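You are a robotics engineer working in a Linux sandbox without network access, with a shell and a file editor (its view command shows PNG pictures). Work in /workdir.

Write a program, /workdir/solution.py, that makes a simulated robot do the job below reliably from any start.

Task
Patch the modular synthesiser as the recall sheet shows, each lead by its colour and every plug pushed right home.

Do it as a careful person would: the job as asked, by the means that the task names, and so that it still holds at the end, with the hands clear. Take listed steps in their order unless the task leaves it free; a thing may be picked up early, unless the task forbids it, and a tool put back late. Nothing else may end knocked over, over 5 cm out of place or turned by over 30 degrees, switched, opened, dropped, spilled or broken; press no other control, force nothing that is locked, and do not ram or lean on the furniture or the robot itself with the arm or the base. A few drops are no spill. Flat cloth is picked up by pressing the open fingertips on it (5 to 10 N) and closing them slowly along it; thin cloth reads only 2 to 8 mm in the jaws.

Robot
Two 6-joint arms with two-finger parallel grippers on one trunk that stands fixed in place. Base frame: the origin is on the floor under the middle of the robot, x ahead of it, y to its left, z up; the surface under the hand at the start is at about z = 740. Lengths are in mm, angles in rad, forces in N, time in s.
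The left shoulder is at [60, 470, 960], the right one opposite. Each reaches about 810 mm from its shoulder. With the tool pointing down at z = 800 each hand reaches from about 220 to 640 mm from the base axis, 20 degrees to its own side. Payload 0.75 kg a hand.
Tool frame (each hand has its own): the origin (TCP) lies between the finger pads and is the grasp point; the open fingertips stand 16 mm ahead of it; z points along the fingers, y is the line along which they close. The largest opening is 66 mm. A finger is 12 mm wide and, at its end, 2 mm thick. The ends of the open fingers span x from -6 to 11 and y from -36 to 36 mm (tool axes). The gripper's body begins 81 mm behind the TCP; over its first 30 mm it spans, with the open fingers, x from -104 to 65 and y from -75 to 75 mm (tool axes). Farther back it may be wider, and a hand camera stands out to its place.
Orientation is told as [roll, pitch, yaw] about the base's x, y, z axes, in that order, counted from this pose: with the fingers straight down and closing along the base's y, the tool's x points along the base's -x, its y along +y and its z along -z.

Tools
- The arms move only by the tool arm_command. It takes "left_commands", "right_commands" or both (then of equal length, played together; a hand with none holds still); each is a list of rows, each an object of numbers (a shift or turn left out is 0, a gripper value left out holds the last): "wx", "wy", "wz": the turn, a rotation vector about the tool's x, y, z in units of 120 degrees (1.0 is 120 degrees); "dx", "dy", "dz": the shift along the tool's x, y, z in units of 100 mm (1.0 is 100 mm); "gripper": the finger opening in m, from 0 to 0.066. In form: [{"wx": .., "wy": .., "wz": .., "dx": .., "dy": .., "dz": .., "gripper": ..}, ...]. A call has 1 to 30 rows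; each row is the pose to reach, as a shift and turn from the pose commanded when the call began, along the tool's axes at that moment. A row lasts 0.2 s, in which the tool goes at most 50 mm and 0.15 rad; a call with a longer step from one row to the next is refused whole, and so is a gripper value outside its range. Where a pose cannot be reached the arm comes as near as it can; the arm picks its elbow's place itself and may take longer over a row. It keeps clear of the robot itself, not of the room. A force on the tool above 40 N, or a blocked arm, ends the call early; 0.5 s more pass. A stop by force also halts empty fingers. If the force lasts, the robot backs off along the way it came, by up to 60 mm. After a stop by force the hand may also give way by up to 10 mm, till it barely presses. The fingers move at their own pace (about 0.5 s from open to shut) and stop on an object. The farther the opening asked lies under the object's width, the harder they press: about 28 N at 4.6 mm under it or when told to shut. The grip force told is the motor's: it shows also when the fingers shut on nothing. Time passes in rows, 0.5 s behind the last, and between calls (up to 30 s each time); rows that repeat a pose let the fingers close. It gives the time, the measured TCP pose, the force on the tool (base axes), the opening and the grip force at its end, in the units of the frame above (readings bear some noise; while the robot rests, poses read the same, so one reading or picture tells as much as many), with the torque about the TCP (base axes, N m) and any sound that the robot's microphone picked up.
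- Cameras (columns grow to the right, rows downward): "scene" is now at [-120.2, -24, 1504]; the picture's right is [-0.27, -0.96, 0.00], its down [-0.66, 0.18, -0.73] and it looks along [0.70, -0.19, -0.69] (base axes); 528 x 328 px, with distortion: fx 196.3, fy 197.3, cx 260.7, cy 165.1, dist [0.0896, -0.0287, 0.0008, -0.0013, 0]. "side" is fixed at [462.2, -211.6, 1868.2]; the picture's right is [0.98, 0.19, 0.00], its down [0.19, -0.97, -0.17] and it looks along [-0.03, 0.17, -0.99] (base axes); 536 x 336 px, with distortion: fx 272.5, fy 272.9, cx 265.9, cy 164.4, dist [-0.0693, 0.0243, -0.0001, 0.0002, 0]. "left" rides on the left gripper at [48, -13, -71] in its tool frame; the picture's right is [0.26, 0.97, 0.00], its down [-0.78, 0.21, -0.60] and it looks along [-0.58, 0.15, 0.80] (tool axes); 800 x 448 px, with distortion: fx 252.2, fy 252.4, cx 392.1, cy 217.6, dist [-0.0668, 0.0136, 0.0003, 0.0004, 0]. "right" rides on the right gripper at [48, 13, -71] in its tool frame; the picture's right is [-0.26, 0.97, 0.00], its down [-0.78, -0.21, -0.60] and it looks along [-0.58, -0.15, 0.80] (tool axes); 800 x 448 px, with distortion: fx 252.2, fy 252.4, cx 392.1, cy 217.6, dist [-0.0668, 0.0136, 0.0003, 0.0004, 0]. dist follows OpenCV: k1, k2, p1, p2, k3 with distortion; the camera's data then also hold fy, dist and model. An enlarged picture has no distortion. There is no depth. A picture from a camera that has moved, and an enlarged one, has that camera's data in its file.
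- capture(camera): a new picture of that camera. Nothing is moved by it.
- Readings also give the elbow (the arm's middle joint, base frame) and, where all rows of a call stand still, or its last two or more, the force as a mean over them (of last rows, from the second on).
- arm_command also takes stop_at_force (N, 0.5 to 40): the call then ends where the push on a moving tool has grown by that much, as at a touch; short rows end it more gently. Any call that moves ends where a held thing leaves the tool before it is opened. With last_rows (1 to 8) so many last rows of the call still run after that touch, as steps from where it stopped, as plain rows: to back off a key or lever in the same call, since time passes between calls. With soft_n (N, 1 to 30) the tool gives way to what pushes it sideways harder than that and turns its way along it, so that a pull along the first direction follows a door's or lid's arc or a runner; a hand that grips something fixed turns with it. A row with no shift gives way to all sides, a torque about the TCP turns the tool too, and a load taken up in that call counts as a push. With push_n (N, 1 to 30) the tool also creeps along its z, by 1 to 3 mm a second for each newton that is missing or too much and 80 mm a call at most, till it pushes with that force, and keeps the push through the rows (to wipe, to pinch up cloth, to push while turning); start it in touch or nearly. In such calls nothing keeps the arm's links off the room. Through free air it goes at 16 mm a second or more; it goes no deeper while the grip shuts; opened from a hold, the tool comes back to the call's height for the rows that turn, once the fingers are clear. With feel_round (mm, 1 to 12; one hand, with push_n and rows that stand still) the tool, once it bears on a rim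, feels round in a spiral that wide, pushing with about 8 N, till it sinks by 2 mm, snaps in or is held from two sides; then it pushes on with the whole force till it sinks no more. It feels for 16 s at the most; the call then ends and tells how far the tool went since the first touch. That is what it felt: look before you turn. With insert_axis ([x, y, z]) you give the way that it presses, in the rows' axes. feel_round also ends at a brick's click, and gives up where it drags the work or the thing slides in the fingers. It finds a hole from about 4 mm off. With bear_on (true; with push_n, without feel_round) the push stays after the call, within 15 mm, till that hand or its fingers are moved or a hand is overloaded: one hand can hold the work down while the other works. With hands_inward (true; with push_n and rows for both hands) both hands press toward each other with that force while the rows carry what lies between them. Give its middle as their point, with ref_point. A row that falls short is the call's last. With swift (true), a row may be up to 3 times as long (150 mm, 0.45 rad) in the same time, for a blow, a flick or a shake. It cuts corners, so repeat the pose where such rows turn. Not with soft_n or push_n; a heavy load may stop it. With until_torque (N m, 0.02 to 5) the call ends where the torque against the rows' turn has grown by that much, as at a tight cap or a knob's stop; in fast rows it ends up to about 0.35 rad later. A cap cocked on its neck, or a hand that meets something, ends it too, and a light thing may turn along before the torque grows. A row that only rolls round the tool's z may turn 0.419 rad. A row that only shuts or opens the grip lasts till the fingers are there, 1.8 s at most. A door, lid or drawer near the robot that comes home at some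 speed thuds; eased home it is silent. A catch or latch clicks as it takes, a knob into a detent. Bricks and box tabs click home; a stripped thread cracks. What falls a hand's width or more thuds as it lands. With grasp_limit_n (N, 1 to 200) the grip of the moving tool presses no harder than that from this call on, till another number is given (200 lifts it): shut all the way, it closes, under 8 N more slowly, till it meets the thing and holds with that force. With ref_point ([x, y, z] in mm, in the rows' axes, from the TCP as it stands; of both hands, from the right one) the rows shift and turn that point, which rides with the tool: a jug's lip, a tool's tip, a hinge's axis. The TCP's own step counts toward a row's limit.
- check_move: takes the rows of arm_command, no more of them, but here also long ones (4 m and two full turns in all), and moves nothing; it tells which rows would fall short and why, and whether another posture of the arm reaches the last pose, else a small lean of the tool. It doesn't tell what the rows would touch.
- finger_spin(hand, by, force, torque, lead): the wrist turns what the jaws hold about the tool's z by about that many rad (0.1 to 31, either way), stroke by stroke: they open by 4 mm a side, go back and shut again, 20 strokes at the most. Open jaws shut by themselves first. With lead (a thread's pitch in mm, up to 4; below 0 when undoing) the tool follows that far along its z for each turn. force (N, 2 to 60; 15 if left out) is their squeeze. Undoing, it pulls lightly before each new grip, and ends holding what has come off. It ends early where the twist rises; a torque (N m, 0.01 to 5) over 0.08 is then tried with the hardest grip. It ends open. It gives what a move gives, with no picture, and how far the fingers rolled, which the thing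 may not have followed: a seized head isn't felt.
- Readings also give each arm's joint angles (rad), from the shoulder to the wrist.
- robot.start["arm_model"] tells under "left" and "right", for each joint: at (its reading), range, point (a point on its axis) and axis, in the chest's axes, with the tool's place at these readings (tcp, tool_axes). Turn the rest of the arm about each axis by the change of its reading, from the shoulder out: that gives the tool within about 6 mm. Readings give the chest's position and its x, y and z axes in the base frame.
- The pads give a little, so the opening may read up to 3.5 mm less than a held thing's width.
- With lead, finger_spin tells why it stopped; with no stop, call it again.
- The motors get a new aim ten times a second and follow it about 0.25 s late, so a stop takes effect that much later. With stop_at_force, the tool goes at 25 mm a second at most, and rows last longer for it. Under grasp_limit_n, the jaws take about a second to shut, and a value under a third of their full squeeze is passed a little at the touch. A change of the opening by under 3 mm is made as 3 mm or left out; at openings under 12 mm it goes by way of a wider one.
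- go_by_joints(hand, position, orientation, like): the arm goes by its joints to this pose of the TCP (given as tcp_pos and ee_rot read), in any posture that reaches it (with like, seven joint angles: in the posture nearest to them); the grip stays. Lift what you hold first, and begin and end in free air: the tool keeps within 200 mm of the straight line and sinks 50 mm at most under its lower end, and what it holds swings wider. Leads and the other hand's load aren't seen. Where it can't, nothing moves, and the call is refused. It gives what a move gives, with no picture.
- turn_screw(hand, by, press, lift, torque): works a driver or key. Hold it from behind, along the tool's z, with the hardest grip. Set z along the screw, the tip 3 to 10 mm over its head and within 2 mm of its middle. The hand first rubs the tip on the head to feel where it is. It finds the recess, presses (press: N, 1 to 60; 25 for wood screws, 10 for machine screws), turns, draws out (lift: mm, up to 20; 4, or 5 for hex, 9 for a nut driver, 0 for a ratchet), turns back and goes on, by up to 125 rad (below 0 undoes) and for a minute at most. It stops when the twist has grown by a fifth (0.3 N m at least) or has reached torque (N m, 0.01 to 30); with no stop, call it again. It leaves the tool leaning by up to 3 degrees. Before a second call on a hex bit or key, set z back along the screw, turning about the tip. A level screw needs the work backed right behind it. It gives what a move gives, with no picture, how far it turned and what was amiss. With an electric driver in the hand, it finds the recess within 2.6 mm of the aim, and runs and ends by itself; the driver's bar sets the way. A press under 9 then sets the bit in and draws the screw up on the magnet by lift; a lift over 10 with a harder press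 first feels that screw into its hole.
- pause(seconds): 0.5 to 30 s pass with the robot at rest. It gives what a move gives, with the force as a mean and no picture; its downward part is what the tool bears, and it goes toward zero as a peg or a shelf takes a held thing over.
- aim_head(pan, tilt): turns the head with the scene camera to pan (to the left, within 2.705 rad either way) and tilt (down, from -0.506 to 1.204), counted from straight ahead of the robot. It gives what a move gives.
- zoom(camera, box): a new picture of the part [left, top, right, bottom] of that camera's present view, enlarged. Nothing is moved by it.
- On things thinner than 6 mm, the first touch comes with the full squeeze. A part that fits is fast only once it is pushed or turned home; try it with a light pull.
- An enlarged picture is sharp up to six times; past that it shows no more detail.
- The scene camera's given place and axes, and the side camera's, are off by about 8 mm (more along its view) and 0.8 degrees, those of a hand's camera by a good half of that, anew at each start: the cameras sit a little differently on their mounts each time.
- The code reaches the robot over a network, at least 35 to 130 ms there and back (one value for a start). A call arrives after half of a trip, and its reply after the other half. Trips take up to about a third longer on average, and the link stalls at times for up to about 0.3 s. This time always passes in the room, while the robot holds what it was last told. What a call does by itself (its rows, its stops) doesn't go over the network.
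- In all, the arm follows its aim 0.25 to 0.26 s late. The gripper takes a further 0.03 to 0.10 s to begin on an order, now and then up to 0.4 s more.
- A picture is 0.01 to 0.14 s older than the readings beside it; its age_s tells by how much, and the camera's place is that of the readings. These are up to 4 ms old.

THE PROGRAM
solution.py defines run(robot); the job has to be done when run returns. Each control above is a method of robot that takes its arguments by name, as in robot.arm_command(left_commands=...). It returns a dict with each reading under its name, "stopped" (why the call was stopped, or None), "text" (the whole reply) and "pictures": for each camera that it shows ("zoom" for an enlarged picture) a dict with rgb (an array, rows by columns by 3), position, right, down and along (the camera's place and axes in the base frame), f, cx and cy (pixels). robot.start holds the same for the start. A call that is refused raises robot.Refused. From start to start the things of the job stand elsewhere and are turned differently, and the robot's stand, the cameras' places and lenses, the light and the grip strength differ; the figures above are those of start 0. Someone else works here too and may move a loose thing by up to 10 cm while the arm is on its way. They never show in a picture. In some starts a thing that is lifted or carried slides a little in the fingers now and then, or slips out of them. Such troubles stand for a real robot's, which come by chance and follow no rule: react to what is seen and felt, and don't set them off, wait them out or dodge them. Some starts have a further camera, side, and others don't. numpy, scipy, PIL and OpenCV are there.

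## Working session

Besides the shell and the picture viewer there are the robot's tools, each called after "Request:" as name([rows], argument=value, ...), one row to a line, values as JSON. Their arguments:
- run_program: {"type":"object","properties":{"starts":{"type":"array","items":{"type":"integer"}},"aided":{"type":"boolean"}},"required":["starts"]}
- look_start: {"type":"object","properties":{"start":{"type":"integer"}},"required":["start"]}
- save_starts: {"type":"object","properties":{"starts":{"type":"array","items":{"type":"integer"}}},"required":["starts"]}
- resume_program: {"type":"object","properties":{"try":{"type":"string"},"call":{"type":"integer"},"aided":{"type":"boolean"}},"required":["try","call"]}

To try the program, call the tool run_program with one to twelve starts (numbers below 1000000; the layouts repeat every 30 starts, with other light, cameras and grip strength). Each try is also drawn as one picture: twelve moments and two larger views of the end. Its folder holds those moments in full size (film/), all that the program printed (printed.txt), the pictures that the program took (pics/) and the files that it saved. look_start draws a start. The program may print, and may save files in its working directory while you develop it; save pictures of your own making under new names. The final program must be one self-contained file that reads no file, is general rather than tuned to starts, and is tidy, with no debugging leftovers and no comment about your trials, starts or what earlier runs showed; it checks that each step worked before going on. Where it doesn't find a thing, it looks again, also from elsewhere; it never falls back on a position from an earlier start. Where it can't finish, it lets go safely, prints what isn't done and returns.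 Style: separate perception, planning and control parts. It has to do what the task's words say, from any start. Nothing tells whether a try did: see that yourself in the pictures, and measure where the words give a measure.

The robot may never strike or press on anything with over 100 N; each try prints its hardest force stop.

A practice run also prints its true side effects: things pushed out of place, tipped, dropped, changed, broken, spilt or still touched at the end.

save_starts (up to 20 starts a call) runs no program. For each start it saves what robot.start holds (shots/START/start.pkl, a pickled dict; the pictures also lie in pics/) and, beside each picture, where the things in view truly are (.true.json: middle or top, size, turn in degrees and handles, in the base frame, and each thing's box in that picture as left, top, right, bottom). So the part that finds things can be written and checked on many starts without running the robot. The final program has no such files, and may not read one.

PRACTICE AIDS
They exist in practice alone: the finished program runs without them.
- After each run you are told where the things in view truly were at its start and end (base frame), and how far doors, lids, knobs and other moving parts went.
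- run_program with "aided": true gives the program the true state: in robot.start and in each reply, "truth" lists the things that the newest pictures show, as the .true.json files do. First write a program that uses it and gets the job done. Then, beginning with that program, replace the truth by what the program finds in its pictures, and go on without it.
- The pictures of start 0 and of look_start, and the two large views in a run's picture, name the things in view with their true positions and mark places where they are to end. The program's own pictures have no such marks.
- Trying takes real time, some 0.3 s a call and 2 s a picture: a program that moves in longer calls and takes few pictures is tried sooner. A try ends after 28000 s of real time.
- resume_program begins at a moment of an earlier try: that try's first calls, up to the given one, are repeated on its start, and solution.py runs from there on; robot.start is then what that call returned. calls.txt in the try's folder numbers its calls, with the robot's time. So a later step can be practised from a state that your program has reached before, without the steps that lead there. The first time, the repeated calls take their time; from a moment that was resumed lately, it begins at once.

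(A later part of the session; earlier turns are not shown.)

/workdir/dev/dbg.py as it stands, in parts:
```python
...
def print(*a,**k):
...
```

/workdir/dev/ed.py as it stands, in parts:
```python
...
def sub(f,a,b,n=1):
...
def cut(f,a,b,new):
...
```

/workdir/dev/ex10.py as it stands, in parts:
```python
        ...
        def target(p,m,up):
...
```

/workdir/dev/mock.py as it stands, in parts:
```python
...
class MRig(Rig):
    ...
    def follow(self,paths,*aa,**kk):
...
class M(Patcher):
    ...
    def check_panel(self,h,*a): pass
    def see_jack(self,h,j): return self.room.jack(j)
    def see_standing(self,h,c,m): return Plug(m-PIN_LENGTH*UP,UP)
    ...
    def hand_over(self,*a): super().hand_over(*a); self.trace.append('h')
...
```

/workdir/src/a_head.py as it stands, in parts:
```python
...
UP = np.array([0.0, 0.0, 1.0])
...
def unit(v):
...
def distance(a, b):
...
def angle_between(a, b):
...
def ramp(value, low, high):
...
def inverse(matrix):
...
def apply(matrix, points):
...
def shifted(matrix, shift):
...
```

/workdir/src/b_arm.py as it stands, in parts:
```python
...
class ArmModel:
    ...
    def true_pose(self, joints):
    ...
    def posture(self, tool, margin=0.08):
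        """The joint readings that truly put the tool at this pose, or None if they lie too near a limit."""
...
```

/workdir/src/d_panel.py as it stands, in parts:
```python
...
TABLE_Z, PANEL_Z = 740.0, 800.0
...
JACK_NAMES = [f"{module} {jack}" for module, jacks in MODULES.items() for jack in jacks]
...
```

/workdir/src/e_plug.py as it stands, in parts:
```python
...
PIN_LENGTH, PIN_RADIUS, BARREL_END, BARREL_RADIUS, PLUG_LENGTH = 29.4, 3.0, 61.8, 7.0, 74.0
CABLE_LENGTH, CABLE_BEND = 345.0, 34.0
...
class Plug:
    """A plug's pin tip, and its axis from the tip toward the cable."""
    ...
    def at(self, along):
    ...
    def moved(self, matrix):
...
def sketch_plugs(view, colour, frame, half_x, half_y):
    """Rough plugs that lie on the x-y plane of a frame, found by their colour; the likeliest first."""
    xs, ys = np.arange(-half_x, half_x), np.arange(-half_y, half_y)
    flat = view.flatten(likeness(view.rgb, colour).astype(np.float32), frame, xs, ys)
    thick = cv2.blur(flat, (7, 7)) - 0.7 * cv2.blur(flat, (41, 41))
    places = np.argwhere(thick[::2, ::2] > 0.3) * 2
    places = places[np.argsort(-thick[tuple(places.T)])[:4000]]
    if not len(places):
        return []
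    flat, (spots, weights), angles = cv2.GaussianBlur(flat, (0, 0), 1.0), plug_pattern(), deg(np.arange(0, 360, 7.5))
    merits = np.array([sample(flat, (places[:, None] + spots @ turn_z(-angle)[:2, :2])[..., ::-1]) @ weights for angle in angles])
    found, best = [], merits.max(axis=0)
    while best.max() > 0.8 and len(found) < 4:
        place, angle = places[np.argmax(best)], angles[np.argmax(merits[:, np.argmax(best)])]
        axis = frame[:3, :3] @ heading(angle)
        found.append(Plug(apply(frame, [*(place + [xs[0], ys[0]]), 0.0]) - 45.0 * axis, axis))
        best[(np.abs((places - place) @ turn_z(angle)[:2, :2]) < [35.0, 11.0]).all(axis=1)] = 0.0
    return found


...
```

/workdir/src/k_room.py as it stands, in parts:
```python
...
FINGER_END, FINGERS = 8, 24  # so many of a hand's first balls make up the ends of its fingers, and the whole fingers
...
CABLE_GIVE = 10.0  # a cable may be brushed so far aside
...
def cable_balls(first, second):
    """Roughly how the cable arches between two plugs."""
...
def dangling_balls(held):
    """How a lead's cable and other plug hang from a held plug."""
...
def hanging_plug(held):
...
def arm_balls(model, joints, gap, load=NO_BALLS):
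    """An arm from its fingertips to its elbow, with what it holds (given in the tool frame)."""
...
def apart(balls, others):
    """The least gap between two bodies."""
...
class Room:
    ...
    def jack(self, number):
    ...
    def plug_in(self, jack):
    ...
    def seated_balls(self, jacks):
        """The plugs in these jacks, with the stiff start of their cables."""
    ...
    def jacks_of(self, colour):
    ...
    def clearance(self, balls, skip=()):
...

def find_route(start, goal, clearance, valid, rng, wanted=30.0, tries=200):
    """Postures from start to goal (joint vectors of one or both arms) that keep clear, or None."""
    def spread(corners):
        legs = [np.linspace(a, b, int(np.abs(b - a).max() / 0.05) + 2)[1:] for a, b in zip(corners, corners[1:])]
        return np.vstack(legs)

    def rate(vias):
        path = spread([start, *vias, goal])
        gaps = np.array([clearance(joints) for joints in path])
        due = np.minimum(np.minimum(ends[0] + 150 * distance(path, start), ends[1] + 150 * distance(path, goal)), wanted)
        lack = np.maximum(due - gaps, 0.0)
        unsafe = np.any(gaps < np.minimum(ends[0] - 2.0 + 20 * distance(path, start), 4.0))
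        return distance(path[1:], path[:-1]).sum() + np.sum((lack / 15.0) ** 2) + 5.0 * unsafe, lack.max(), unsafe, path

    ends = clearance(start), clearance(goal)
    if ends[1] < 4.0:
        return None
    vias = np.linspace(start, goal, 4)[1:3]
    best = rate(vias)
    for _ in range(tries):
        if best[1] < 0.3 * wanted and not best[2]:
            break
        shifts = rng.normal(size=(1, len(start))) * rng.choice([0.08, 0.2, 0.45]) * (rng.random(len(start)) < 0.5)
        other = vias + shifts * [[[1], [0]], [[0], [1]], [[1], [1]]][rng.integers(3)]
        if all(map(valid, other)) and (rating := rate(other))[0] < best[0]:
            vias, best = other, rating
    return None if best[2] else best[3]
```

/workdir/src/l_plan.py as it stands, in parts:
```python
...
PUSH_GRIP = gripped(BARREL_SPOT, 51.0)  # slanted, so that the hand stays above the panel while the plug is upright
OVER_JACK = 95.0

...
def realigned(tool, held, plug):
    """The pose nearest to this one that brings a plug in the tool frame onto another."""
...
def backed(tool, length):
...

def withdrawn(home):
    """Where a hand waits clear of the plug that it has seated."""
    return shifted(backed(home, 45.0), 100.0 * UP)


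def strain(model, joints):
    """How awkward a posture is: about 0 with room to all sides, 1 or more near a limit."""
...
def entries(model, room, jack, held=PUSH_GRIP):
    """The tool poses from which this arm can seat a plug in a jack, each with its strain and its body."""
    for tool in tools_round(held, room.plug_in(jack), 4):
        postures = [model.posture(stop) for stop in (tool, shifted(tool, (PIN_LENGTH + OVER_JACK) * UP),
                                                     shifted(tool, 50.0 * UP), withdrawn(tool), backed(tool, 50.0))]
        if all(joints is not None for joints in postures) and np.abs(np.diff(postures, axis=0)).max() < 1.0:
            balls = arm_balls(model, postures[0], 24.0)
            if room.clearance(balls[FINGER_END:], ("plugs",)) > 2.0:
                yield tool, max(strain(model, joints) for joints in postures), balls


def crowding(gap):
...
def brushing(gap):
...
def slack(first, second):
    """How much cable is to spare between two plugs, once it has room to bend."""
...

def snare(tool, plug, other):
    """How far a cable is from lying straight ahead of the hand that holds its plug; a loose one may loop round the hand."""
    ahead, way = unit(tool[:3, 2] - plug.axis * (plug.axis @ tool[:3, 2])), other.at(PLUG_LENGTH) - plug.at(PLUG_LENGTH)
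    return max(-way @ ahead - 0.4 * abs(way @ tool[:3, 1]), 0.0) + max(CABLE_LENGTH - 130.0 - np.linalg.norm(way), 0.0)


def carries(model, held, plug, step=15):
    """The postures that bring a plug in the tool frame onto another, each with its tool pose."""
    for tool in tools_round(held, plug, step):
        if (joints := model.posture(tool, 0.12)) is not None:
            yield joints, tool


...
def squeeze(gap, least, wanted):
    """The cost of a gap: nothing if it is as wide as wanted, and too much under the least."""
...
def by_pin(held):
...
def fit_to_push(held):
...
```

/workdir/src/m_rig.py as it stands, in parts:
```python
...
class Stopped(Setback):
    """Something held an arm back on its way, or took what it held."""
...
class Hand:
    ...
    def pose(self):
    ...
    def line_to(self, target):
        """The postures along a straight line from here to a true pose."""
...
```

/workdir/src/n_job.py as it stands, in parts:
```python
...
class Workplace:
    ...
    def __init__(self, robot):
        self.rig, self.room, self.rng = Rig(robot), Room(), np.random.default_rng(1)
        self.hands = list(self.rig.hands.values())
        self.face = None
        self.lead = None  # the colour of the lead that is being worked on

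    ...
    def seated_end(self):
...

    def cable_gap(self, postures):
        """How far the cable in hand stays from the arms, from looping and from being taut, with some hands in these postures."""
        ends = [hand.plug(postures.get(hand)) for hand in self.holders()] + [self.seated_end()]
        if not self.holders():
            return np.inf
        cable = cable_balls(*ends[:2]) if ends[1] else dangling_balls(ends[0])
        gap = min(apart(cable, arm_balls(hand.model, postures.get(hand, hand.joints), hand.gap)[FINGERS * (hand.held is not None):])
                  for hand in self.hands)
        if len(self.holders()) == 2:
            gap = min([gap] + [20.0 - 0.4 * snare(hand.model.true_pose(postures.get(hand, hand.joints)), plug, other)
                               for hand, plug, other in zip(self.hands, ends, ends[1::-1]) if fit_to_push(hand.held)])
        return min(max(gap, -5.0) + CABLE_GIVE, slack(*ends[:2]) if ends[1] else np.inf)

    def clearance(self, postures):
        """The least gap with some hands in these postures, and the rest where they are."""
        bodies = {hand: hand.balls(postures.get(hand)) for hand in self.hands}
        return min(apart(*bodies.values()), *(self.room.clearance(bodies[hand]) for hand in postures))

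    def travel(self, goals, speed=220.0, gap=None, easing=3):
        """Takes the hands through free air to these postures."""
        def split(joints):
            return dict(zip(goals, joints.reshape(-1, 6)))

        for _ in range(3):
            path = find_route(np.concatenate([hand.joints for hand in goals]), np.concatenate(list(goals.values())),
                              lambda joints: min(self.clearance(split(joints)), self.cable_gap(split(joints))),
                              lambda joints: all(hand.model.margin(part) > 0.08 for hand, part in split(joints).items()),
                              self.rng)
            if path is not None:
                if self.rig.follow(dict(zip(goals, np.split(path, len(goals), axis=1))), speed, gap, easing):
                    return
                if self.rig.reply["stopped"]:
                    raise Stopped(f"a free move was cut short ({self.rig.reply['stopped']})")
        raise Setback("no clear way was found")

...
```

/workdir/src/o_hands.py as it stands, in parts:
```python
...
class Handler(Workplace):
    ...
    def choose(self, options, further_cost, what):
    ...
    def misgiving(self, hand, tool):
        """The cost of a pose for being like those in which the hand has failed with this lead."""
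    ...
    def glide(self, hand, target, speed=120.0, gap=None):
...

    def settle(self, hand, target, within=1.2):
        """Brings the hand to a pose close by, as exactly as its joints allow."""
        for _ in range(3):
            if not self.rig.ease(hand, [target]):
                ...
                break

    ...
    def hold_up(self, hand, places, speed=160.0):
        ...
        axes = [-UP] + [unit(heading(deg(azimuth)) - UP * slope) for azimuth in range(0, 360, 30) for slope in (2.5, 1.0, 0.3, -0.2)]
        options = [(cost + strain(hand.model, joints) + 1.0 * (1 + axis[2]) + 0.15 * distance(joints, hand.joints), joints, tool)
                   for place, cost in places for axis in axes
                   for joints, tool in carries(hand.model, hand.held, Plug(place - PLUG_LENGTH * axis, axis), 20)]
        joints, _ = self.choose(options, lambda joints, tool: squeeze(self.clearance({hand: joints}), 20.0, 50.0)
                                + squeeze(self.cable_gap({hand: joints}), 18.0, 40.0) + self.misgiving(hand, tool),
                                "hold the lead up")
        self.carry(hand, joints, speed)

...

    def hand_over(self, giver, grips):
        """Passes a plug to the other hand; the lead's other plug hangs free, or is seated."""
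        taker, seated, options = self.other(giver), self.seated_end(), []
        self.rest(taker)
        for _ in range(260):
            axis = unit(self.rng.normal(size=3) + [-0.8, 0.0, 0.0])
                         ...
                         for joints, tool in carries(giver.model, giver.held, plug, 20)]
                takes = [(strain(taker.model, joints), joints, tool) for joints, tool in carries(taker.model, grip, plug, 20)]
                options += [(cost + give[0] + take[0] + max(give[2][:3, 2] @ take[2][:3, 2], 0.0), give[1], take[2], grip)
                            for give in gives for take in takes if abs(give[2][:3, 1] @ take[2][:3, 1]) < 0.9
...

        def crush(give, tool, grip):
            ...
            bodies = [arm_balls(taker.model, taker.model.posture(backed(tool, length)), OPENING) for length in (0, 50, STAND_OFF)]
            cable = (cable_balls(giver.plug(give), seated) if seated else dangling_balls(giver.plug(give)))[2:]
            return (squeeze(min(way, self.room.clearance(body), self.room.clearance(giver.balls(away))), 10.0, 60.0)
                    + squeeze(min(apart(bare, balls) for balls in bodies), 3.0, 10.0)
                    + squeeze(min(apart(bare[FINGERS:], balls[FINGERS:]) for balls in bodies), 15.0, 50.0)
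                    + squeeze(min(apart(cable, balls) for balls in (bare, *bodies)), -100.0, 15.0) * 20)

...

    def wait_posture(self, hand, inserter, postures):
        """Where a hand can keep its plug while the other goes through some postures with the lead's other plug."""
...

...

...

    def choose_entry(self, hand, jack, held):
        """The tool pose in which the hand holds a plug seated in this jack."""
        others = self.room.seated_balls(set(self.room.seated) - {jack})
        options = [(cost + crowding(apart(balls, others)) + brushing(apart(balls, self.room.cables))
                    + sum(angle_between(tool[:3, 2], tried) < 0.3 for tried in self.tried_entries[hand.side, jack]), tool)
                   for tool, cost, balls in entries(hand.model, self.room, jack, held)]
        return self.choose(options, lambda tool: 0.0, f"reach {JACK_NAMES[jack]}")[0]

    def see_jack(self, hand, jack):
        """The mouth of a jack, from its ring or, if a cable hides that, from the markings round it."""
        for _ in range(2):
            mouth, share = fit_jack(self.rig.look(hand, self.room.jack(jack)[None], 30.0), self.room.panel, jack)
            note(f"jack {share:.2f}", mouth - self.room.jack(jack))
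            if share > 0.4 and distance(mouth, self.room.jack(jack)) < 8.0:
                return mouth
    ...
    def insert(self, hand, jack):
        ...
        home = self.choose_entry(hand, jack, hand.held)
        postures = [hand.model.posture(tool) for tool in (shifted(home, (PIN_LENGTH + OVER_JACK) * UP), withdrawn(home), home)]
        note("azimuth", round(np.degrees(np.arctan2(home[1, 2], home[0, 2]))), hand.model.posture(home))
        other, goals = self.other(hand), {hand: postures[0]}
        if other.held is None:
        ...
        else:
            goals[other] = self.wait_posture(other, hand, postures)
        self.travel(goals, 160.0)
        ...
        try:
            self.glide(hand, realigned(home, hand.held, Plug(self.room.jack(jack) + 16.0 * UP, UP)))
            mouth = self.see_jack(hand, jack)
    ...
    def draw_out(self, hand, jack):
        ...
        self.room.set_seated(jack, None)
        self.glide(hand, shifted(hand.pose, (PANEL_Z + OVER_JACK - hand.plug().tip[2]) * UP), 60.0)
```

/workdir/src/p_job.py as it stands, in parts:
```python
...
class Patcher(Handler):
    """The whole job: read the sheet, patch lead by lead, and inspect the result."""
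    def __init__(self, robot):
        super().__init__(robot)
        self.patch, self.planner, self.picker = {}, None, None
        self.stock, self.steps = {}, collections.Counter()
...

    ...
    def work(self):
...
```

View /workdir/tmp/m.png

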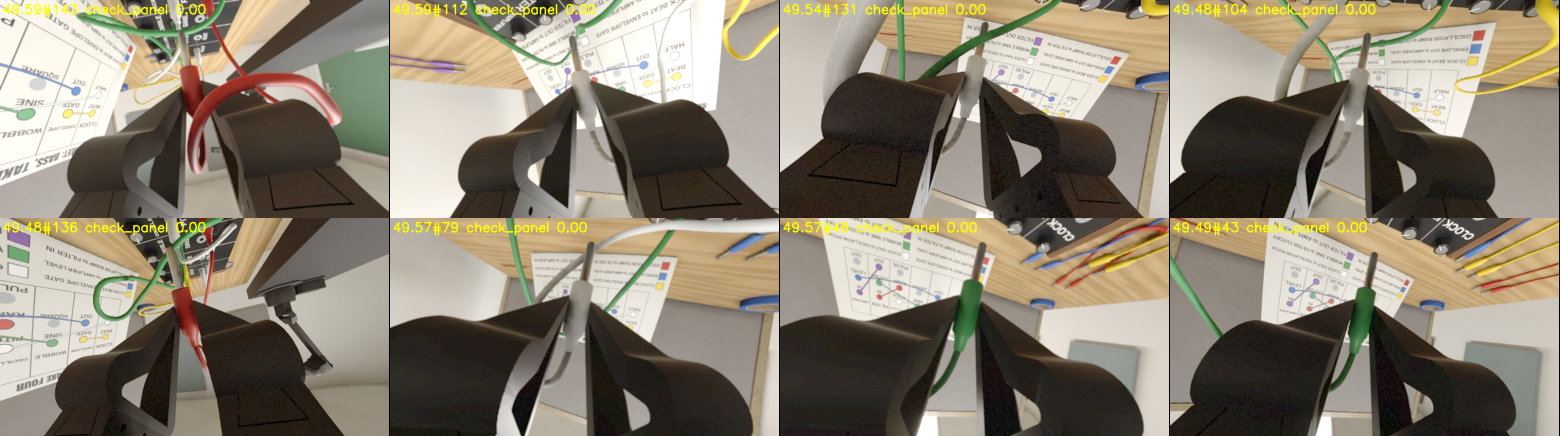

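```bash
cd /workdir && rm -rf tmp/src_c7 && cp -r src tmp/src_c7 && cat dev/ed.py && cat > tmp/e.py <<'E'
from dev.ed import *
cut('l_plan','def snare(tool, plug, other):','def carries(','''def looseness(first, second):
    """How much more cable hangs between two held plugs than is safe from looping round a hand."""
    return max(CABLE_LENGTH - 95.0 - distance(first.at(PLUG_LENGTH), second.at(PLUG_LENGTH)), 0.0)


def leeway(tool, held, other):
    """How far a lead's other plug is from passing behind the hand that holds this one, and so winding the cable round it."""
    way = apply(inverse(tool), other.at(PLUG_LENGTH)) - held.at(PLUG_LENGTH)
    ahead = way @ unit(UP - held.axis * held.axis[2]) + 0.2 * max(way @ held.axis, 0.0)
    return math.hypot(max(ahead, 0.0), way[1])


def winding(model, held, start, goal, others):
    """The cost of a move for its want of leeway, with the lead's other plug going through some places meanwhile."""
    tools = map(model.true_pose, np.linspace(start, goal, len(others)))
    return 6.0 * ramp(min(leeway(tool, held, other) for tool, other in zip(tools, others)), 75.0, 20.0) ** 2


''')
cut('n_job','    def cable_gap(self, postures):','    def clearance(self, postures):','''    def cable_gap(self, postures):
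        """How far the cable in hand stays from the arms, from looping round them and from being taut, in these postures."""
        holders, joints = self.holders(), {hand: postures.get(hand, hand.joints) for hand in self.hands}
        if not holders:
            return np.inf
        first, second, *_ = [hand.plug(joints[hand]) for hand in holders] + [self.seated_end()]
        cable = cable_balls(first, second) if second else dangling_balls(first)
        gaps = [max(apart(cable, arm_balls(hand.model, joints[hand], hand.gap)[FINGERS * (hand in holders):]), -5.0) + CABLE_GIVE
                for hand in self.hands]
        gaps += [0.5 * leeway(hand.model.true_pose(joints[hand]), hand.held, other) - 5.0
                 for hand, other in zip(holders, (second or hanging_plug(first), first))]
        if len(holders) == 2:
            gaps.append(30.0 - 0.3 * looseness(first, second))
        return min(*gaps, slack(first, second) if second else np.inf)

''')
sub('o_hands','''    def settle(self, hand, target, within=1.2):''','''    def glide_with_lead(self, hand, target, speed=120.0):
        """Glides with a plug; a hand that holds the lead's other one rises or sinks with it, so that no loop forms."""
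        paths, other = {hand: hand.line_to(target)}, self.other(hand)
        rise = min(target[2, 3] - hand.pose[2, 3], OVER_JACK - NEAR_JACK)
        if other.held is not None and (goal := other.model.posture(shifted(other.pose, rise * UP), 0.02)) is not None:
            paths[other] = np.linspace(other.joints, goal, len(paths[hand]) + 1)[1:]
        if not self.rig.follow(paths, speed):
            raise Stopped(f"the {hand.side} hand was stopped ({self.rig.reply['stopped']})")

    def settle(self, hand, target, within=1.2):''')
sub('l_plan','OVER_JACK = 95.0','OVER_JACK, NEAR_JACK = 95.0, 16.0  # heights of the pin\'s tip on its way down')
sub('o_hands','''    def hand_over(self, giver, grips):
        """Passes a plug to the other hand; the lead's other plug hangs free, or is seated."""
        taker, seated, options = self.other(giver), self.seated_end(), []
''','''    def hand_over(self, giver, grips):
        """Passes a plug to the other hand; the lead's other plug hangs free, or is seated."""
        taker, seated, options = self.other(giver), self.seated_end(), []
        onward = self.onward_posture(taker, grips[0], self.room.jacks_of(self.lead))
''')
sub('o_hands','''            cable = (cable_balls(giver.plug(give), seated) if seated else dangling_balls(giver.plug(give)))[2:]
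            return (squeeze(''','''            cable = (cable_balls(giver.plug(give), seated) if seated else dangling_balls(giver.plug(give)))[2:]
            take, others = taker.model.posture(tool), [seated or hanging_plug(giver.plug(give))] * 14
            return (winding(giver.model, giver.held, giver.joints if seated else give, give, others)
                    + winding(taker.model, grip, take, take if onward is None else onward, others)
                    + squeeze(''')
cut('o_hands','    def wait_posture(','    def choose_entry(','''    def onward_posture(self, hand, held, taken):
        """Where a hand would next bring a plug over the panel, once these jacks of the lead are taken; None if it would not."""
        jacks = set(self.patch[self.lead]).difference(taken)
        if len(jacks) == 1 and fit_to_push(held) and any(entries(hand.model, self.room, *jacks, held)):
            return hand.model.posture(raised(self.choose_entry(hand, *jacks, held), OVER_JACK))
        return None

    def wait_posture(self, hand, inserter, jack, home):
        """Where a hand keeps its plug, with the cable nearly straight, as the other brings the lead's other plug over a jack."""
        above, seated = inserter.model.posture(raised(home, OVER_JACK)), self.room.plug_in(jack)
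        coming = [inserter.plug(joints) for joints in np.linspace(inserter.joints, above, 10)]
        bodies = [inserter.balls(inserter.model.posture(tool)) for tool in (raised(home, OVER_JACK), withdrawn(home), home)]
        options, onward, sink = [], self.onward_posture(hand, hand.held, [jack]), (NEAR_JACK - OVER_JACK) * UP
        for _ in range(900):
            axis = unit(hand.plug().axis + 0.5 * self.rng.normal(size=3))
            end = seated.at(PLUG_LENGTH) + self.rng.uniform([-150.0, -260.0, 130.0], [180.0, 260.0, 320.0])
            plug = Plug(end - PLUG_LENGTH * axis, axis)
            cost = (squeeze(slack(plug, seated), 10.0, 40.0) + (looseness(Plug(plug.tip - sink, axis), coming[-1]) / 25.0) ** 2
                    + (min((end - seated.tip) @ unit(home[:3, 2] * [1, 1, 0]) - 40.0, 0.0) / 60.0) ** 2
                    + 0.5 * (1.0 + axis @ unit(end - seated.at(PLUG_LENGTH + 100.0))))
            if cost < 5.0:
                options += [(cost + max(strain(hand.model, low), strain(hand.model, high)) + 0.3 * distance(high, hand.joints), high, low)
                            for low, tool in carries(hand.model, hand.held, plug, 20)
                            if (high := hand.model.posture(shifted(tool, -sink))) is not None]

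        def crush(high, low):
            stages = list(zip((high, low, low), (coming[-1], seated, seated), bodies))
            gap = min(min(self.room.clearance(hand.balls(joints)), apart(hand.balls(joints), body)) for joints, _, body in stages)
            cable = min(apart(cable_balls(hand.plug(joints), plug)[2:-4], np.vstack([hand.balls(joints), body]))
                        for joints, plug, body in stages)
            going = [hand.plug(joints) for joints in np.linspace(hand.joints, high, 10)]
            return (squeeze(gap, 20.0, 70.0) + 20 * squeeze(cable, -100.0, 15.0)
                    + winding(inserter.model, inserter.held, inserter.joints, above, going)
                    + winding(hand.model, hand.held, hand.joints, high, coming)
                    + winding(hand.model, hand.held, low, low if onward is None else onward, [seated] * 14))

        return self.choose(options, crush, "hold the lead's other end")[0]

''')
cut('o_hands','    def choose_entry(','    def see_jack(','''    def choose_entry(self, hand, jack, held):
        """The tool pose in which the hand holds a plug seated in this jack."""
        def wound(tool):
            goal = hand.model.posture(raised(tool, OVER_JACK))
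            return sum(winding(hand.model, held, hand.joints if held is hand.held else goal, goal, [self.room.plug_in(end)] * 14)
                       for end in self.room.jacks_of(self.lead) if end != jack)

        others = self.room.seated_balls(set(self.room.seated) - {jack})
        options = [(cost + crowding(apart(balls, others)) + brushing(apart(balls, self.room.cables))
                    + sum(angle_between(tool[:3, 2], tried) < 0.3 for tried in self.tried_entries[hand.side, jack]), tool)
                   for tool, cost, balls in entries(hand.model, self.room, jack, held)]
        return self.choose(options, wound, f"reach {JACK_NAMES[jack]}")[0]

''')
sub('o_hands','''        postures = [hand.model.posture(tool) for tool in (shifted(home, (PIN_LENGTH + OVER_JACK) * UP), withdrawn(home), home)]
''','')
sub('o_hands','{hand: postures[0]}','{hand: hand.model.posture(raised(home, OVER_JACK))}')
sub('o_hands','self.wait_posture(other, hand, postures)','self.wait_posture(other, hand, jack, home)')
sub('o_hands','self.glide(hand, realigned(home, hand.held, Plug(self.room.jack(jack) + 16.0 * UP, UP)))','self.glide_with_lead(hand, realigned(home, hand.held, Plug(self.room.jack(jack) + NEAR_JACK * UP, UP)))')
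sub('o_hands','self.glide(hand, shifted(hand.pose, (PANEL_Z + OVER_JACK - hand.plug().tip[2]) * UP), 60.0)','self.glide_with_lead(hand, shifted(hand.pose, (PANEL_Z + OVER_JACK - hand.plug().tip[2]) * UP), 60.0)')
sub('l_plan','def withdrawn(home):','''def raised(home, height):
    """Where a hand holds a plug with its tip so high above the jack in which it would be home."""
    return shifted(home, (PIN_LENGTH + height) * UP)


def withdrawn(home):''')
sub('l_plan','''        postures = [model.posture(stop) for stop in (tool, shifted(tool, (PIN_LENGTH + OVER_JACK) * UP),
                                                     shifted(tool, 50.0 * UP), withdrawn(tool), backed(tool, 50.0))]''','''        stops = tool, raised(tool, OVER_JACK), raised(tool, NEAR_JACK), withdrawn(tool), backed(tool, 50.0)
        postures = [model.posture(stop) for stop in stops]''')
sub('n_job','''        self.face = None
''','''        self.face, self.patch = None, {}
''')
sub('p_job','self.patch, self.planner, self.picker = {}, None, None','self.planner = self.picker = None')
E
python3 tmp/e.py; cat dev/mock.py | head -120
```

```text
def _f(f): return '/workdir/'+(f if f.endswith('.py') else f'src/{f}.py')
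def sub(f,a,b,n=1):
    f=_f(f); s=open(f).read(); assert s.count(a)>=1,(f,a); open(f,'w').write(s.replace(a,b,n))
def cut(f,a,b,new):
    f=_f(f); s=open(f).read(); i=s.index(a); j=s.index(b,i) if b else len(s); open(f,'w').write(s[:i]+new+s[j:])
import sys,traceback; exec(open('/workdir/dev/load.py').read())
VERB='v' in sys.argv
note=(lambda *a:print('   ',*a)) if VERB else (lambda *a:None)
snapshot=lambda *a:None
PATCH=dict(yellow=[0,2],white=[1,6],blue=[3,13],green=[4,10],red=[7,9],purple=[11,12])
class Rb:
    start=start(0); Refused=KeyError
class MRig(Rig):
    t=0; n=0
    def play(self,aims,gap=None,**o):
        for h,path in aims.items():
            for a in path: h.aim_at(a)
            h.joints=h.goal if getattr(h,'goal',None) is not None else h.joints; h.read=h.model.read_pose(h.joints)
            if gap is not None: h.gap=gap
        self.t+=0.5+0.2*len(path); self.n+=1
        return True
    def follow(self,paths,*aa,**kk):
        for h,p in paths.items(): h.goal=p[-1]
        if len(paths)==2 and all(h.held is not None for h in paths) and 'S' in sys.argv:
            (a,pa),(b,pb)=paths.items(); out=[]
            for k in np.linspace(0,len(pa)-1,6).astype(int)[1:]:
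                T=a.model.true_pose(pa[k]); A,B=a.plug(pa[k]),b.plug(pb[k]); w=B.at(74.)-A.at(74.); f=unit(T[:3,2]-A.axis*(A.axis@T[:3,2]))
                out.append('(%d,%d|s%d)'%(w@f,w@T[:3,1],345-np.linalg.norm(w)))
            print('   ',a.side,*out,'cable dir %.1f'%(B.axis@unit(-w)))
        return super().follow(paths,*aa,**kk)
    def ease(self,h,target,*a,**k):
        h.goal=h.line_to(target[-1])[-1]; return super().ease(h,target,*a,**k)
    def pause(self,s): pass
    def bear(self,*a,**k): return True
class M(Patcher):
    def __init__(self,seed):
        super().__init__(Rb); self.rig=MRig(Rb); self.hands=list(self.rig.hands.values()); self.r=r=np.random.default_rng(seed); self.trace=[]
        for h in self.hands: h.model.set_errors(r.normal(size=18)*ArmModel.ERROR_SPREAD*0.7)
        self.P=pose(turn_z(deg(r.uniform(-10,10))),[r.uniform(280,495),r.uniform(-135,85),800])
        self.desk={}
        for k,c in enumerate(('blue','yellow','red','green','white','purple')):
            y=self.P[1,3]+(1 if k<3 else -1)*(240+90*(k%3)); y=np.clip(y,-570,420); a=heading(deg(180+r.uniform(-25,25))); x=r.uniform(400,620)
            self.desk[c]=[Plug(np.array([x,y+d,747.]),a) for d in (-22,22)]
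    def calibrate_arms(self): self.room.set_panel(self.P)
    def read_patch(self): self.room.set_sheet(expected_sheet(self.P)); return PATCH
    def survey(self,side,colours,thorough):
        h=self.rig.hands[side]
        for x in (400.,590.): self.go_look(h,np.array([(x+dx,-h.model.sign*y,TABLE_Z) for dx in (-110,0,110) for y in (80,330,580)]),reaches=(380,430))
        return Stock({c:self.desk[c] for c in colours if (c in('blue','yellow','red'))==(side=='left')},[{}])
    def see(self,h,g,d): return g
    def see_still(self,h,g,d):
        a=unit(UP+self.r.normal(size=3)*0.15); return Plug(g.at(45.)-45*a+self.r.normal(size=3)*12,a)
    def check_grip(self,h,*a,**k):
        h.gap=4.9 if by_pin(h.held) else 12.5
    def check_panel(self,h,*a): pass
    def see_jack(self,h,j): return self.room.jack(j)
    def see_standing(self,h,c,m): return Plug(m-PIN_LENGTH*UP,UP)
    def find_hole(self,h,m): self.settle(h,realigned(h.pose,h.held,Plug(m-PIN_LENGTH*UP,UP)))
    def press(self,h,m): self.trace.append(h.side[0].upper()); return True
    def draw_out(self,h,j): self.glide(h,shifted(h.pose,(PANEL_Z+OVER_JACK-h.plug().tip[2])*UP))
    def patch_lead(self): self.trace.append(' '+self.lead[0]+':'); super().patch_lead()
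    def hand_over(self,*a): super().hand_over(*a); self.trace.append('h')
    def take(self,*a): super().take(*a); self.trace.append('t')
    def recover(self): self.trace.append('!'); super().recover()
if __name__=='__main__':
  for seed in range(int(sys.argv[1]),int(sys.argv[2])):
    m=M(seed); t=time.time()
    try: m.work()
    except Exception: traceback.print_exc(limit=-4)
    print(seed,m.P[:2,3].round(),''.join(m.trace),len(m.room.seated),f'{m.rig.t:.0f}s cpu {time.time()-t:.0f}',flush=True)
```

```bash
cd /workdir && cat > tmp/e.py <<'E'
from dev.ed import *
sub('l_plan','''    way = apply(inverse(tool), other.at(PLUG_LENGTH)) - held.at(PLUG_LENGTH)
''','''    way = apply(inverse(tool), (other or hanging_plug(held.moved(tool))).at(PLUG_LENGTH)) - held.at(PLUG_LENGTH)
''')
sub('l_plan','''    """How far a lead's other plug is from passing behind the hand that holds this one, and so winding the cable round it."""''','''    """How far a lead's other plug (None if it dangles) is from passing behind the hand, and so winding the cable round it."""''')
sub('n_job','zip(holders, (second or hanging_plug(first), first))','zip(holders, (second, first))')
sub('o_hands','[seated or hanging_plug(giver.plug(give))] * 14','[seated] * 14')
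sub('o_hands','giver.joints if seated else give, give','giver.joints, give')
sub('o_hands','''+ squeeze(self.cable_gap({hand: joints}), 18.0, 40.0) + self.misgiving(hand, tool),
                                "hold the lead up")''','''+ squeeze(self.cable_gap({hand: joints}), 18.0, 40.0) + self.misgiving(hand, tool)
                                + winding(hand.model, hand.held, hand.joints, joints, [None] * 10), "hold the lead up")''')
cut('dev/mock.py','        if len(paths)==2 and all(','        return super().follow','''        w=self.w; H=w.holders()
        if H and any(h in H for h in paths):
            n=len(next(iter(paths.values()))); lee=[]; loose=[0]
            for k in range(n):
                J={h:(paths[h][k] if h in paths else h.joints) for h in H}; a,b,*_=[h.plug(J[h]) for h in H]+[w.seated_end()]
                if len(H)==2 and distance(a.tip,b.tip)<5: break
                lee+=[leeway(h.model.true_pose(J[h]),h.held,o) for h,o in zip(H,(b,a))]
                if len(H)==2: loose.append(345-distance(a.at(74.),b.at(74.)))
            if lee and min(lee)<35: w.trace.append('(L%d %s)'%(min(lee),sys._getframe(2).f_code.co_name[:6]+'.'+sys._getframe(3).f_code.co_name[:6]))
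            if max(loose)>125: w.trace.append('(s%d)'%max(loose))
''')
sub('dev/mock.py','self.trace=[]','self.trace=[]; self.rig.w=self')
E
python3 tmp/e.py; (python3 dev/mock.py 0 4 > tmp/o1.txt 2>&1 &) ; python3 dev/mock.py 4 8; sleep 20; cat tmp/o1.txt
```

```text
setback: the right hand can't reach [ 257.   62. 1063.]
4 [425. -30.]  y:htLR g:tLhL w:h!t(L0 insert.advanc)(s129)LR r:t(L34 insert.advanc)RhR b:tRhR p:htLR 12 585s cpu 52
5 [ 348. -102.]  g:htLR y:tRhR w:htLR r:tRhR b:tRhR p:htLR 12 584s cpu 56
6 [358. -66.]  g:hhtLR y:tRhR w:ht(s141)LR r:tRhR b:tRhR p:htLR 12 601s cpu 67
7 [ 458. -101.]  g:htRhR y:tRhR w:ht(s134)LR r:tRhR b:tRhR p:htRhR 12 630s cpu 52
0 [471.  70.]  y:htLhL g:t(L17 insert.advanc)LhL w:tLhL r:tRhR p:htLR b:htLR 12 588s cpu 52
1 [ 379. -121.]  g:ht(s125)LR y:tRhR w:htLR r:tRhR b:tRhR p:htLR 12 585s cpu 70
2 [408.  55.]  y:htLR g:tLhL w:tLhL r:tRhR b:htLR p:ht(s153)LR 12 572s cpu 49
3 [435. -87.]  g:ht(s129)LR y:tRhR w:htLR r:tRhR b:hhtLR p:htRhR 12 616s cpu 64
```

```bash
cd /workdir && cat > tmp/e.py <<'E'
from dev.ed import *
sub('dev/mock.py','''            if lee and min(lee)<35: w.trace''','''            if lee and min(lee)<35: print([h.side[0]+('p' if by_pin(h.held) else 'b') for h in H],np.round(lee).astype(int).reshape(-1,len(H)).T[:,::max(1,n//12)].tolist())
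            if lee and min(lee)<35: w.trace''')
E
python3 tmp/e.py; (python3 dev/mock.py 0 1 > tmp/o1.txt 2>&1 &) ; python3 dev/mock.py 4 5; sleep 5; cat tmp/o1.txt
```

```text
setback: the right hand can't reach [ 257.   62. 1063.]
['lb', 'rb'] [[307, 180, 44, 85, 162, 207, 234, 249, 268, 252, 215, 192, 184, 188], [74, 111, 153, 198, 213, 215, 221, 233, 250, 239, 235, 242, 244, 238]]
['lp', 'rb'] [[123, 108, 93, 79, 72, 69, 72, 81, 97, 117, 139, 163], [35, 55, 77, 100, 119, 137, 155, 173, 187, 203, 219, 236]]
4 [425. -30.]  y:htLR g:tLhL w:h!t(L0 insert.advanc)(s129)LR r:t(L34 insert.advanc)RhR b:tRhR p:htLR 12 585s cpu 48
['lb', 'rp'] [[18, 84, 143, 193, 232, 261, 269, 261, 253, 243, 234, 225, 218, 218, 225, 239], [106, 81, 76, 96, 132, 176, 182, 147, 116, 97, 95, 111, 122, 121, 126, 139]]
0 [471.  70.]  y:htLhL g:t(L17 insert.advanc)LhL w:tLhL r:tRhR p:htLR b:htLR 12 588s cpu 48
```

```bash
cd /workdir && cat > tmp/e.py <<'E'
from dev.ed import *
cut('k_room','def find_route(','    vias = np.linspace(start, goal, 4)','''def find_route(start, goal, clearances, valid, rng, wanted=30.0, tries=200):
    """Postures from start to goal (joint vectors of one or both arms) that keep all of some gaps open, or None."""
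    def spread(corners):
        legs = [np.linspace(a, b, int(np.abs(b - a).max() / 0.05) + 2)[1:] for a, b in zip(corners, corners[1:])]
        return np.vstack(legs)

    def rate(vias):
        path = spread([start, *vias, goal])
        gaps, gone, left = np.array([clearances(joints) for joints in path]), cdist(path, [start]), cdist(path, [goal])
        due = np.minimum(np.minimum(ends[0] + 150 * gone, ends[1] + 150 * left), wanted)
        lack = np.maximum(due - gaps, 0.0).max(axis=1)
        unsafe = np.any(gaps < np.minimum(ends[0] - 2.0 + 20 * gone, 4.0))
        return distance(path[1:], path[:-1]).sum() + np.sum((lack / 15.0) ** 2) + 5.0 * unsafe, lack.max(), unsafe, path

    ends = np.array([clearances(start), clearances(goal)])
    if ends[1].min() < 4.0:
        return None
''')
sub('n_job','def cable_gap(self, postures):','def cable_gaps(self, postures):')
sub('n_job','''            return np.inf
        first''','''            return []
        first''')
sub('n_job','''        if len(holders) == 2:
            gaps.append(30.0 - 0.3 * looseness(first, second))
        return min(*gaps, slack(first, second) if second else np.inf)''','''        if second:
            gaps.append(slack(first, second))
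        if len(holders) == 2:
            gaps.append(30.0 - 0.3 * looseness(first, second))
        return gaps''')
sub('n_job','lambda joints: min(self.clearance(split(joints)), self.cable_gap(split(joints))),','lambda joints: [self.clearance(split(joints)), *self.cable_gaps(split(joints))],')
sub('o_hands','squeeze(self.cable_gap({hand: joints}), 18.0, 40.0)','squeeze(min(self.cable_gaps({hand: joints})), 18.0, 40.0)')
sub('dev/mock.py','if lee and min(lee)<35: print','if lee and min(lee[4:] or [99])<35: print')
sub('dev/mock.py','if lee and min(lee)<35: w.trace','if lee and min(lee[4:] or [99])<35: w.trace')
sub('dev/mock.py','    def recover(self)','''    def choose(self,o,f,what):
        global note
        keep=note; note=lambda s:self.trace.append('[%s %s]'%(what[:8],s[9:])) if float(s[9:])>3.5 else None
        try: return super().choose(o,f,what)
        finally: note=keep
    def recover(self)''')
E
python3 tmp/e.py; (python3 dev/mock.py 0 4 > tmp/o1.txt 2>&1 &) ; python3 dev/mock.py 4 8; sleep 20; cat tmp/o1.txt
```

```text
4 [425. -30.]  y:htLR g:t[hold the 5.82]LhL w:ht[hold the 8.93](s144)LR r:tRhR b:tRhR p:htLR 12 577s cpu 51
5 [ 348. -102.]  g:htLR y:tRhR w:ht[hold the 6.73]LR r:tRhR b:tRhR p:htLR 12 587s cpu 73
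6 [358. -66.]  g:[pick up  22.22]hhtLR y:tRhR w:ht[hold the 8.35](s141)LR r:tRhR b:tRhR p:htLR 12 602s cpu 59
7 [ 458. -101.]  g:[pick up  23.51]htRhR y:tRhR w:ht[hold the 6.23](s134)LR r:tRhR b:tRhR p:htRhR 12 628s cpu 44
0 [471.  70.]  y:htLhL g:t[hold the 6.42]LhL w:t[hold the 3.76]LhL r:tRhR p:htLR b:ht[hold the 3.56]LR 12 589s cpu 47
1 [ 379. -121.]  g:ht(s125)LR y:tRhR w:ht[hold the 5.82]LR r:tRhR b:tRhR p:htLR 12 585s cpu 67
2 [408.  55.]  y:ht[hold the 3.65]LR g:tLhL w:tLhL r:tRhR b:htLR p:ht[hold the 6.83]LR 12 567s cpu 56
3 [435. -87.]  g:ht(s129)LR y:tRhR w:ht[hold the 6.69]LR r:tRhR b:[pick up  23.95]hhtLR p:htRhR 12 627s cpu 73
```

```bash
cd /workdir && cat > tmp/a.py <<'E'
import sys; args=sys.argv[1:]; __name__='x'; exec(open('/workdir/dev/mock.py').read())
W=[]; _w=winding; _s=squeeze
def winding(*a): r=_w(*a); W.append(round(float(r),1)); return r
def squeeze(*a): r=_s(*a); W.append('s%.1f'%(r*(20 if a[1]==-100 else 1))); return r
def ch(self,o,f,what):
    r=Patcher.choose(self,o,f,what)
    if 'other end' in what:
        base=[x[0] for x in o if x[1] is r[0]][0]; W.clear(); c=f(*r); h=self.waiter
        print(self.lead,h.side,'pin' if by_pin(h.held) else 'barrel',len(o),'base %.1f (min %.1f) strain %.1f move %.1f'%(base,min(x[0] for x in o),strain(h.model,r[0]),0.3*distance(r[0],h.joints)),W,h.plug(r[1]).at(74.)-self.S.at(74.),h.plug(r[1]).axis,flush=True)
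    return r
M.choose=ch
_wp=M.wait_posture
def wp(self,h,i,j,home): self.waiter=h; self.S=self.room.plug_in(j); return _wp(self,h,i,j,home)
M.wait_posture=wp
for s in args: M(int(s)).work()
E
(python3 tmp/a.py 0 > tmp/o1.txt 2>&1 &) ; python3 tmp/a.py 4; sleep 5; cat tmp/o1.txt
```

```text
yellow right barrel 341 base 1.5 (min 1.4) strain 0.2 move 0.7 ['s0.0', 's0.0', 0.2, 0.0, 0.7] [ 139.99 -124.29  187.95] [-0.8   0.55  0.25]
green right pin 1745 base 0.5 (min 0.3) strain 0.0 move 0.4 ['s0.0', 's0.0', 5.3, 0.0, 0.0] [  67.91 -130.58  248.05] [-0.78  0.29 -0.56]
white right barrel 159 base 2.0 (min 1.7) strain 0.0 move 0.7 ['s0.0', 's0.0', 0.9, 6.0, 0.0] [ 106.87 -196.77  145.49] [0.22 0.32 0.92]
red left pin 739 base 0.5 (min 0.5) strain 0.1 move 0.3 ['s0.0', 's0.0', 0.6, 0.0, 0.0] [ 88.21 199.   192.04] [-0.87 -0.36 -0.33]
blue left pin 1401 base 0.7 (min 0.4) strain 0.0 move 0.4 ['s0.0', 's0.0', 0.8, 0.0, 0.0] [ 15.31 147.41 249.43] [-0.5   0.04 -0.86]
purple right barrel 1094 base 2.5 (min 0.9) strain 0.2 move 0.5 ['s0.0', 's0.0', 0.0, 0.3, 0.0] [  28.54 -210.58  139.43] [-0.38 -0.29  0.88]
yellow right pin 57 base 2.9 (min 2.6) strain 0.7 move 0.7 ['s0.0', 's0.0', 0.4, 0.1, 0.0] [  84.83 -136.57  212.1 ] [ 0.36  0.55 -0.75]
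green right pin 1377 base 0.4 (min 0.4) strain 0.0 move 0.3 ['s0.0', 's0.0', 6.0, 0.0, 0.0] [  75.92 -208.99  177.49] [-0.66  0.57 -0.49]
white right pin 81 base 3.0 (min 2.7) strain 1.3 move 0.5 ['s0.0', 's0.0', 0.7, 0.0, 0.0] [  85.86 -128.41  231.97] [ 0.58 -0.39 -0.71]
red left pin 1235 base 0.3 (min 0.3) strain 0.0 move 0.2 ['s0.0', 's0.0', 0.0, 0.0, 0.0] [ 94.73 102.26 252.44] [-0.6  -0.11 -0.79]
purple right barrel 573 base 2.9 (min 0.8) strain 0.0 move 0.7 ['s0.0', 's0.0', 0.1, 0.3, 0.0] [ -45.37 -159.89  201.89] [0.19 0.33 0.92]
blue right barrel 69 base 1.9 (min 1.9) strain 0.4 move 0.3 ['s0.1', 's1.5', 0.0, 0.0, 0.0] [  75.87 -167.34  212.44] [-0.98 -0.02 -0.21]
```

```bash
cd /workdir && cat > tmp/e.py <<'E'
from dev.ed import *
sub('l_plan','+ 0.2 * max(way @ held.axis, 0.0)','+ 0.35 * max(way @ held.axis, 0.0)')
sub('l_plan','def carries(','''def wrong_side(model, tool, held):
    """The cost of letting a cable dangle on the side of the hand that will face away from the lead's other plug."""
    return 3.0 * ramp(model.sign * tool[2, 1], 0.0, 0.5) * fit_to_push(held)


def carries(''')
sub('o_hands','''        options = [(cost + strain(hand.model, joints) + 1.0 * (1 + axis[2]) + 0.15 * distance(joints, hand.joints), joints, tool)
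''','''        options = [(cost + strain(hand.model, joints) + 1.0 * (1 + axis[2]) + 0.15 * distance(joints, hand.joints)
                    + wrong_side(hand.model, tool, hand.held), joints, tool)
''')
sub('o_hands','''                takes = [(strain(taker.model, joints), joints, tool) for joints, tool in carries(taker.model, grip, plug, 20)]
''','''                takes = [(strain(taker.model, joints) + (0.0 if seated else wrong_side(taker.model, tool, grip)), joints, tool)
                         for joints, tool in carries(taker.model, grip, plug, 20)]
''')
sub('dev/mock.py','>3.5 else','>3.0 and what[:4]!="pick" else')
E
python3 tmp/e.py; (python3 dev/mock.py 0 4 > tmp/o1.txt 2>&1 &) ; python3 dev/mock.py 4 8; sleep 20; cat tmp/o1.txt
```

```text
4 [425. -30.]  y:htLR g:tLhL w:ht[hold the 7.87]LR r:tRhR b:tRhR p:htLR 12 576s cpu 54
5 [ 348. -102.]  g:htLR y:tRhR w:ht[hold the 6.72]LR r:tRhR b:tRhR p:htLR 12 585s cpu 61
6 [358. -66.]  g:hhtLR y:tRhR w:ht[hold the 8.85](s139)LR r:tRhR b:tRhR p:htLR 12 613s cpu 63
7 [ 458. -101.]  g:htRhR y:tRhR w:htLR r:tRhR b:tRhR p:htRhR 12 624s cpu 52
0 [471.  70.]  y:htLhL g:t[hold the 4.67]LhL w:tLhL r:tRhR p:htLR b:ht[hold the 3.56]LR 12 585s cpu 46
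1 [ 379. -121.]  g:ht(s125)LR y:tRhR w:ht[hold the 3.98](s125)LR r:tRhR b:tRhR p:htLR 12 581s cpu 54
2 [408.  55.]  y:ht[hold the 3.63]LR g:tLhL w:tLhL r:tRhR b:htLR p:htLR 12 586s cpu 43
3 [435. -87.]  g:ht(s129)LR y:tRhR w:ht[hold the 5.81]LR r:tRhR b:hht(s134)LR p:htRhR 12 621s cpu 64
```

```bash
cd /workdir && python3 - <<'E'
s=open('tmp/a.py').read()
s=s.replace("        print(self.lead","        T=h.pose; print('  now fingers',T[:3,2],'y',T[:3,1],'axis',h.plug().axis,'then',h.model.true_pose(r[0])[:3,2],h.model.true_pose(r[0])[:3,1]) if c+base>3.4 else 0\n        if c+base>3.4: print(self.lead")
open('tmp/a.py','w').write(s)
E
(python3 tmp/a.py 0 6 > tmp/o1.txt 2>&1 &) ; python3 tmp/a.py 4 5; sleep 5; cat tmp/o1.txt
```

```text
  now fingers [ 0.67  0.16 -0.73] y [-0.34  0.93 -0.11] axis [0.1  0.15 0.98] then [ 0.55  0.44 -0.71] [-0.21 -0.75 -0.63]
white right barrel 94 base 4.4 (min 1.5) strain 0.2 move 1.0 ['s0.3', 's0.0', 0.7, 2.4, 0.0] [  43.66 -227.68  135.81] [-0.98  0.1   0.2 ]
  now fingers [ 0.77  0.   -0.64] y [-0.17  0.96 -0.21] axis [-0.01  0.21  0.98] then [ 0.75 -0.5  -0.44] [-0.16  0.5  -0.85]
white right barrel 536 base 4.1 (min 1.1) strain 0.1 move 0.4 ['s1.9', 's0.0', 0.0, 0.7, 0.0] [ -39.41 -239.7   137.07] [0.02 0.86 0.51]
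  now fingers [ 0.5   0.87 -0.  ] y [-0.87  0.5  -0.  ] axis [-0.  0. -1.] then [ 0.78  0.19 -0.6 ] [0.17 0.85 0.5 ]
green right pin 1359 base 0.6 (min 0.6) strain 0.0 move 0.4 ['s0.0', 's0.0', 4.1, 0.0, 0.0] [ -11.23 -159.27  241.31] [-0.6   0.49 -0.63]
  now fingers [0.5  0.87 0.02] y [ 0.78 -0.44 -0.45] axis [-0.61 -0.35 -0.71] then [ 0.73  0.52 -0.45] [ 0.15 -0.76 -0.63]
blue right barrel 68 base 2.0 (min 2.0) strain 0.4 move 0.3 ['s0.1', 's1.5', 0.0, 0.0, 0.0] [  75.87 -167.34  212.44] [-0.98 -0.02 -0.21]
  now fingers [ 0.64  0.11 -0.76] y [0.02 0.99 0.16] axis [ 0.19 -0.16  0.97] then [ 0.77  0.42 -0.49] [-0.6   0.18 -0.78]
white right barrel 412 base 2.2 (min 1.4) strain 0.1 move 0.7 ['s0.1', 's0.0', 2.3, 4.3, 0.0] [111.26 -51.23 258.54] [-0.67  0.43  0.61]
```

```bash
cd /workdir && cat > tmp/e.py <<'E'
from dev.ed import *
sub('o_hands','''        for _ in range(900):
            axis = unit(hand.plug().axis + 0.5 * self.rng.normal(size=3))
            end = seated.at(PLUG_LENGTH) + self.rng.uniform([-150.0, -260.0, 130.0], [180.0, 260.0, 320.0])
            plug = Plug(end - PLUG_LENGTH * axis, axis)
''','''        for _ in range(600):
            way = unit(self.rng.uniform([-0.5, -1.0, 0.15], [0.7, 1.0, 1.0]))
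            axis = unit(self.rng.random() * hand.plug().axis - self.rng.random() * way + 0.3 * self.rng.normal(size=3))
            end = seated.at(PLUG_LENGTH) + self.rng.uniform(240.0, 320.0) * way
            plug = Plug(end - PLUG_LENGTH * axis, axis)
''')
sub('o_hands','if cost < 5.0:','if cost < 3.0:')
E
python3 tmp/e.py; (python3 tmp/a.py 0 6 3 > tmp/o1.txt 2>&1 &) ; python3 tmp/a.py 4 5 1; sleep 5; cat tmp/o1.txt
```

```text
  now fingers [ 0.7   0.03 -0.71] y [-0.18  0.97 -0.13] axis [0.1  0.15 0.98] then [ 0.42  0.53 -0.73] [-0.83 -0.1  -0.55]
white right barrel 237 base 2.2 (min 0.8) strain 0.1 move 1.0 ['s0.0', 's0.0', 0.3, 5.3, 0.0] [ 177.06 -214.75   62.82] [-0.55  0.32  0.77]
setback: the right hand can't reach [ 262.   85. 1072.]
  now fingers [ 0.5   0.87 -0.  ] y [-0.87  0.5   0.  ] axis [ 0. -0. -1.] then [ 0.79  0.22 -0.57] [0.11 0.87 0.48]
green right pin 1485 base 0.5 (min 0.5) strain 0.0 move 0.4 ['s0.0', 's0.0', 4.1, 0.0, 0.0] [  32.34 -139.65  259.52] [-0.61  0.44 -0.66]
  now fingers [0.5  0.87 0.02] y [ 0.78 -0.44 -0.45] axis [-0.61 -0.35 -0.71] then [ 0.69  0.24 -0.68] [-0.   -0.94 -0.34]
blue right barrel 126 base 2.4 (min 1.4) strain 0.4 move 0.3 ['s1.5', 's0.0', 0.0, 0.0, 0.0] [  99.1  -233.75  117.66] [-1.    0.03 -0.08]
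```

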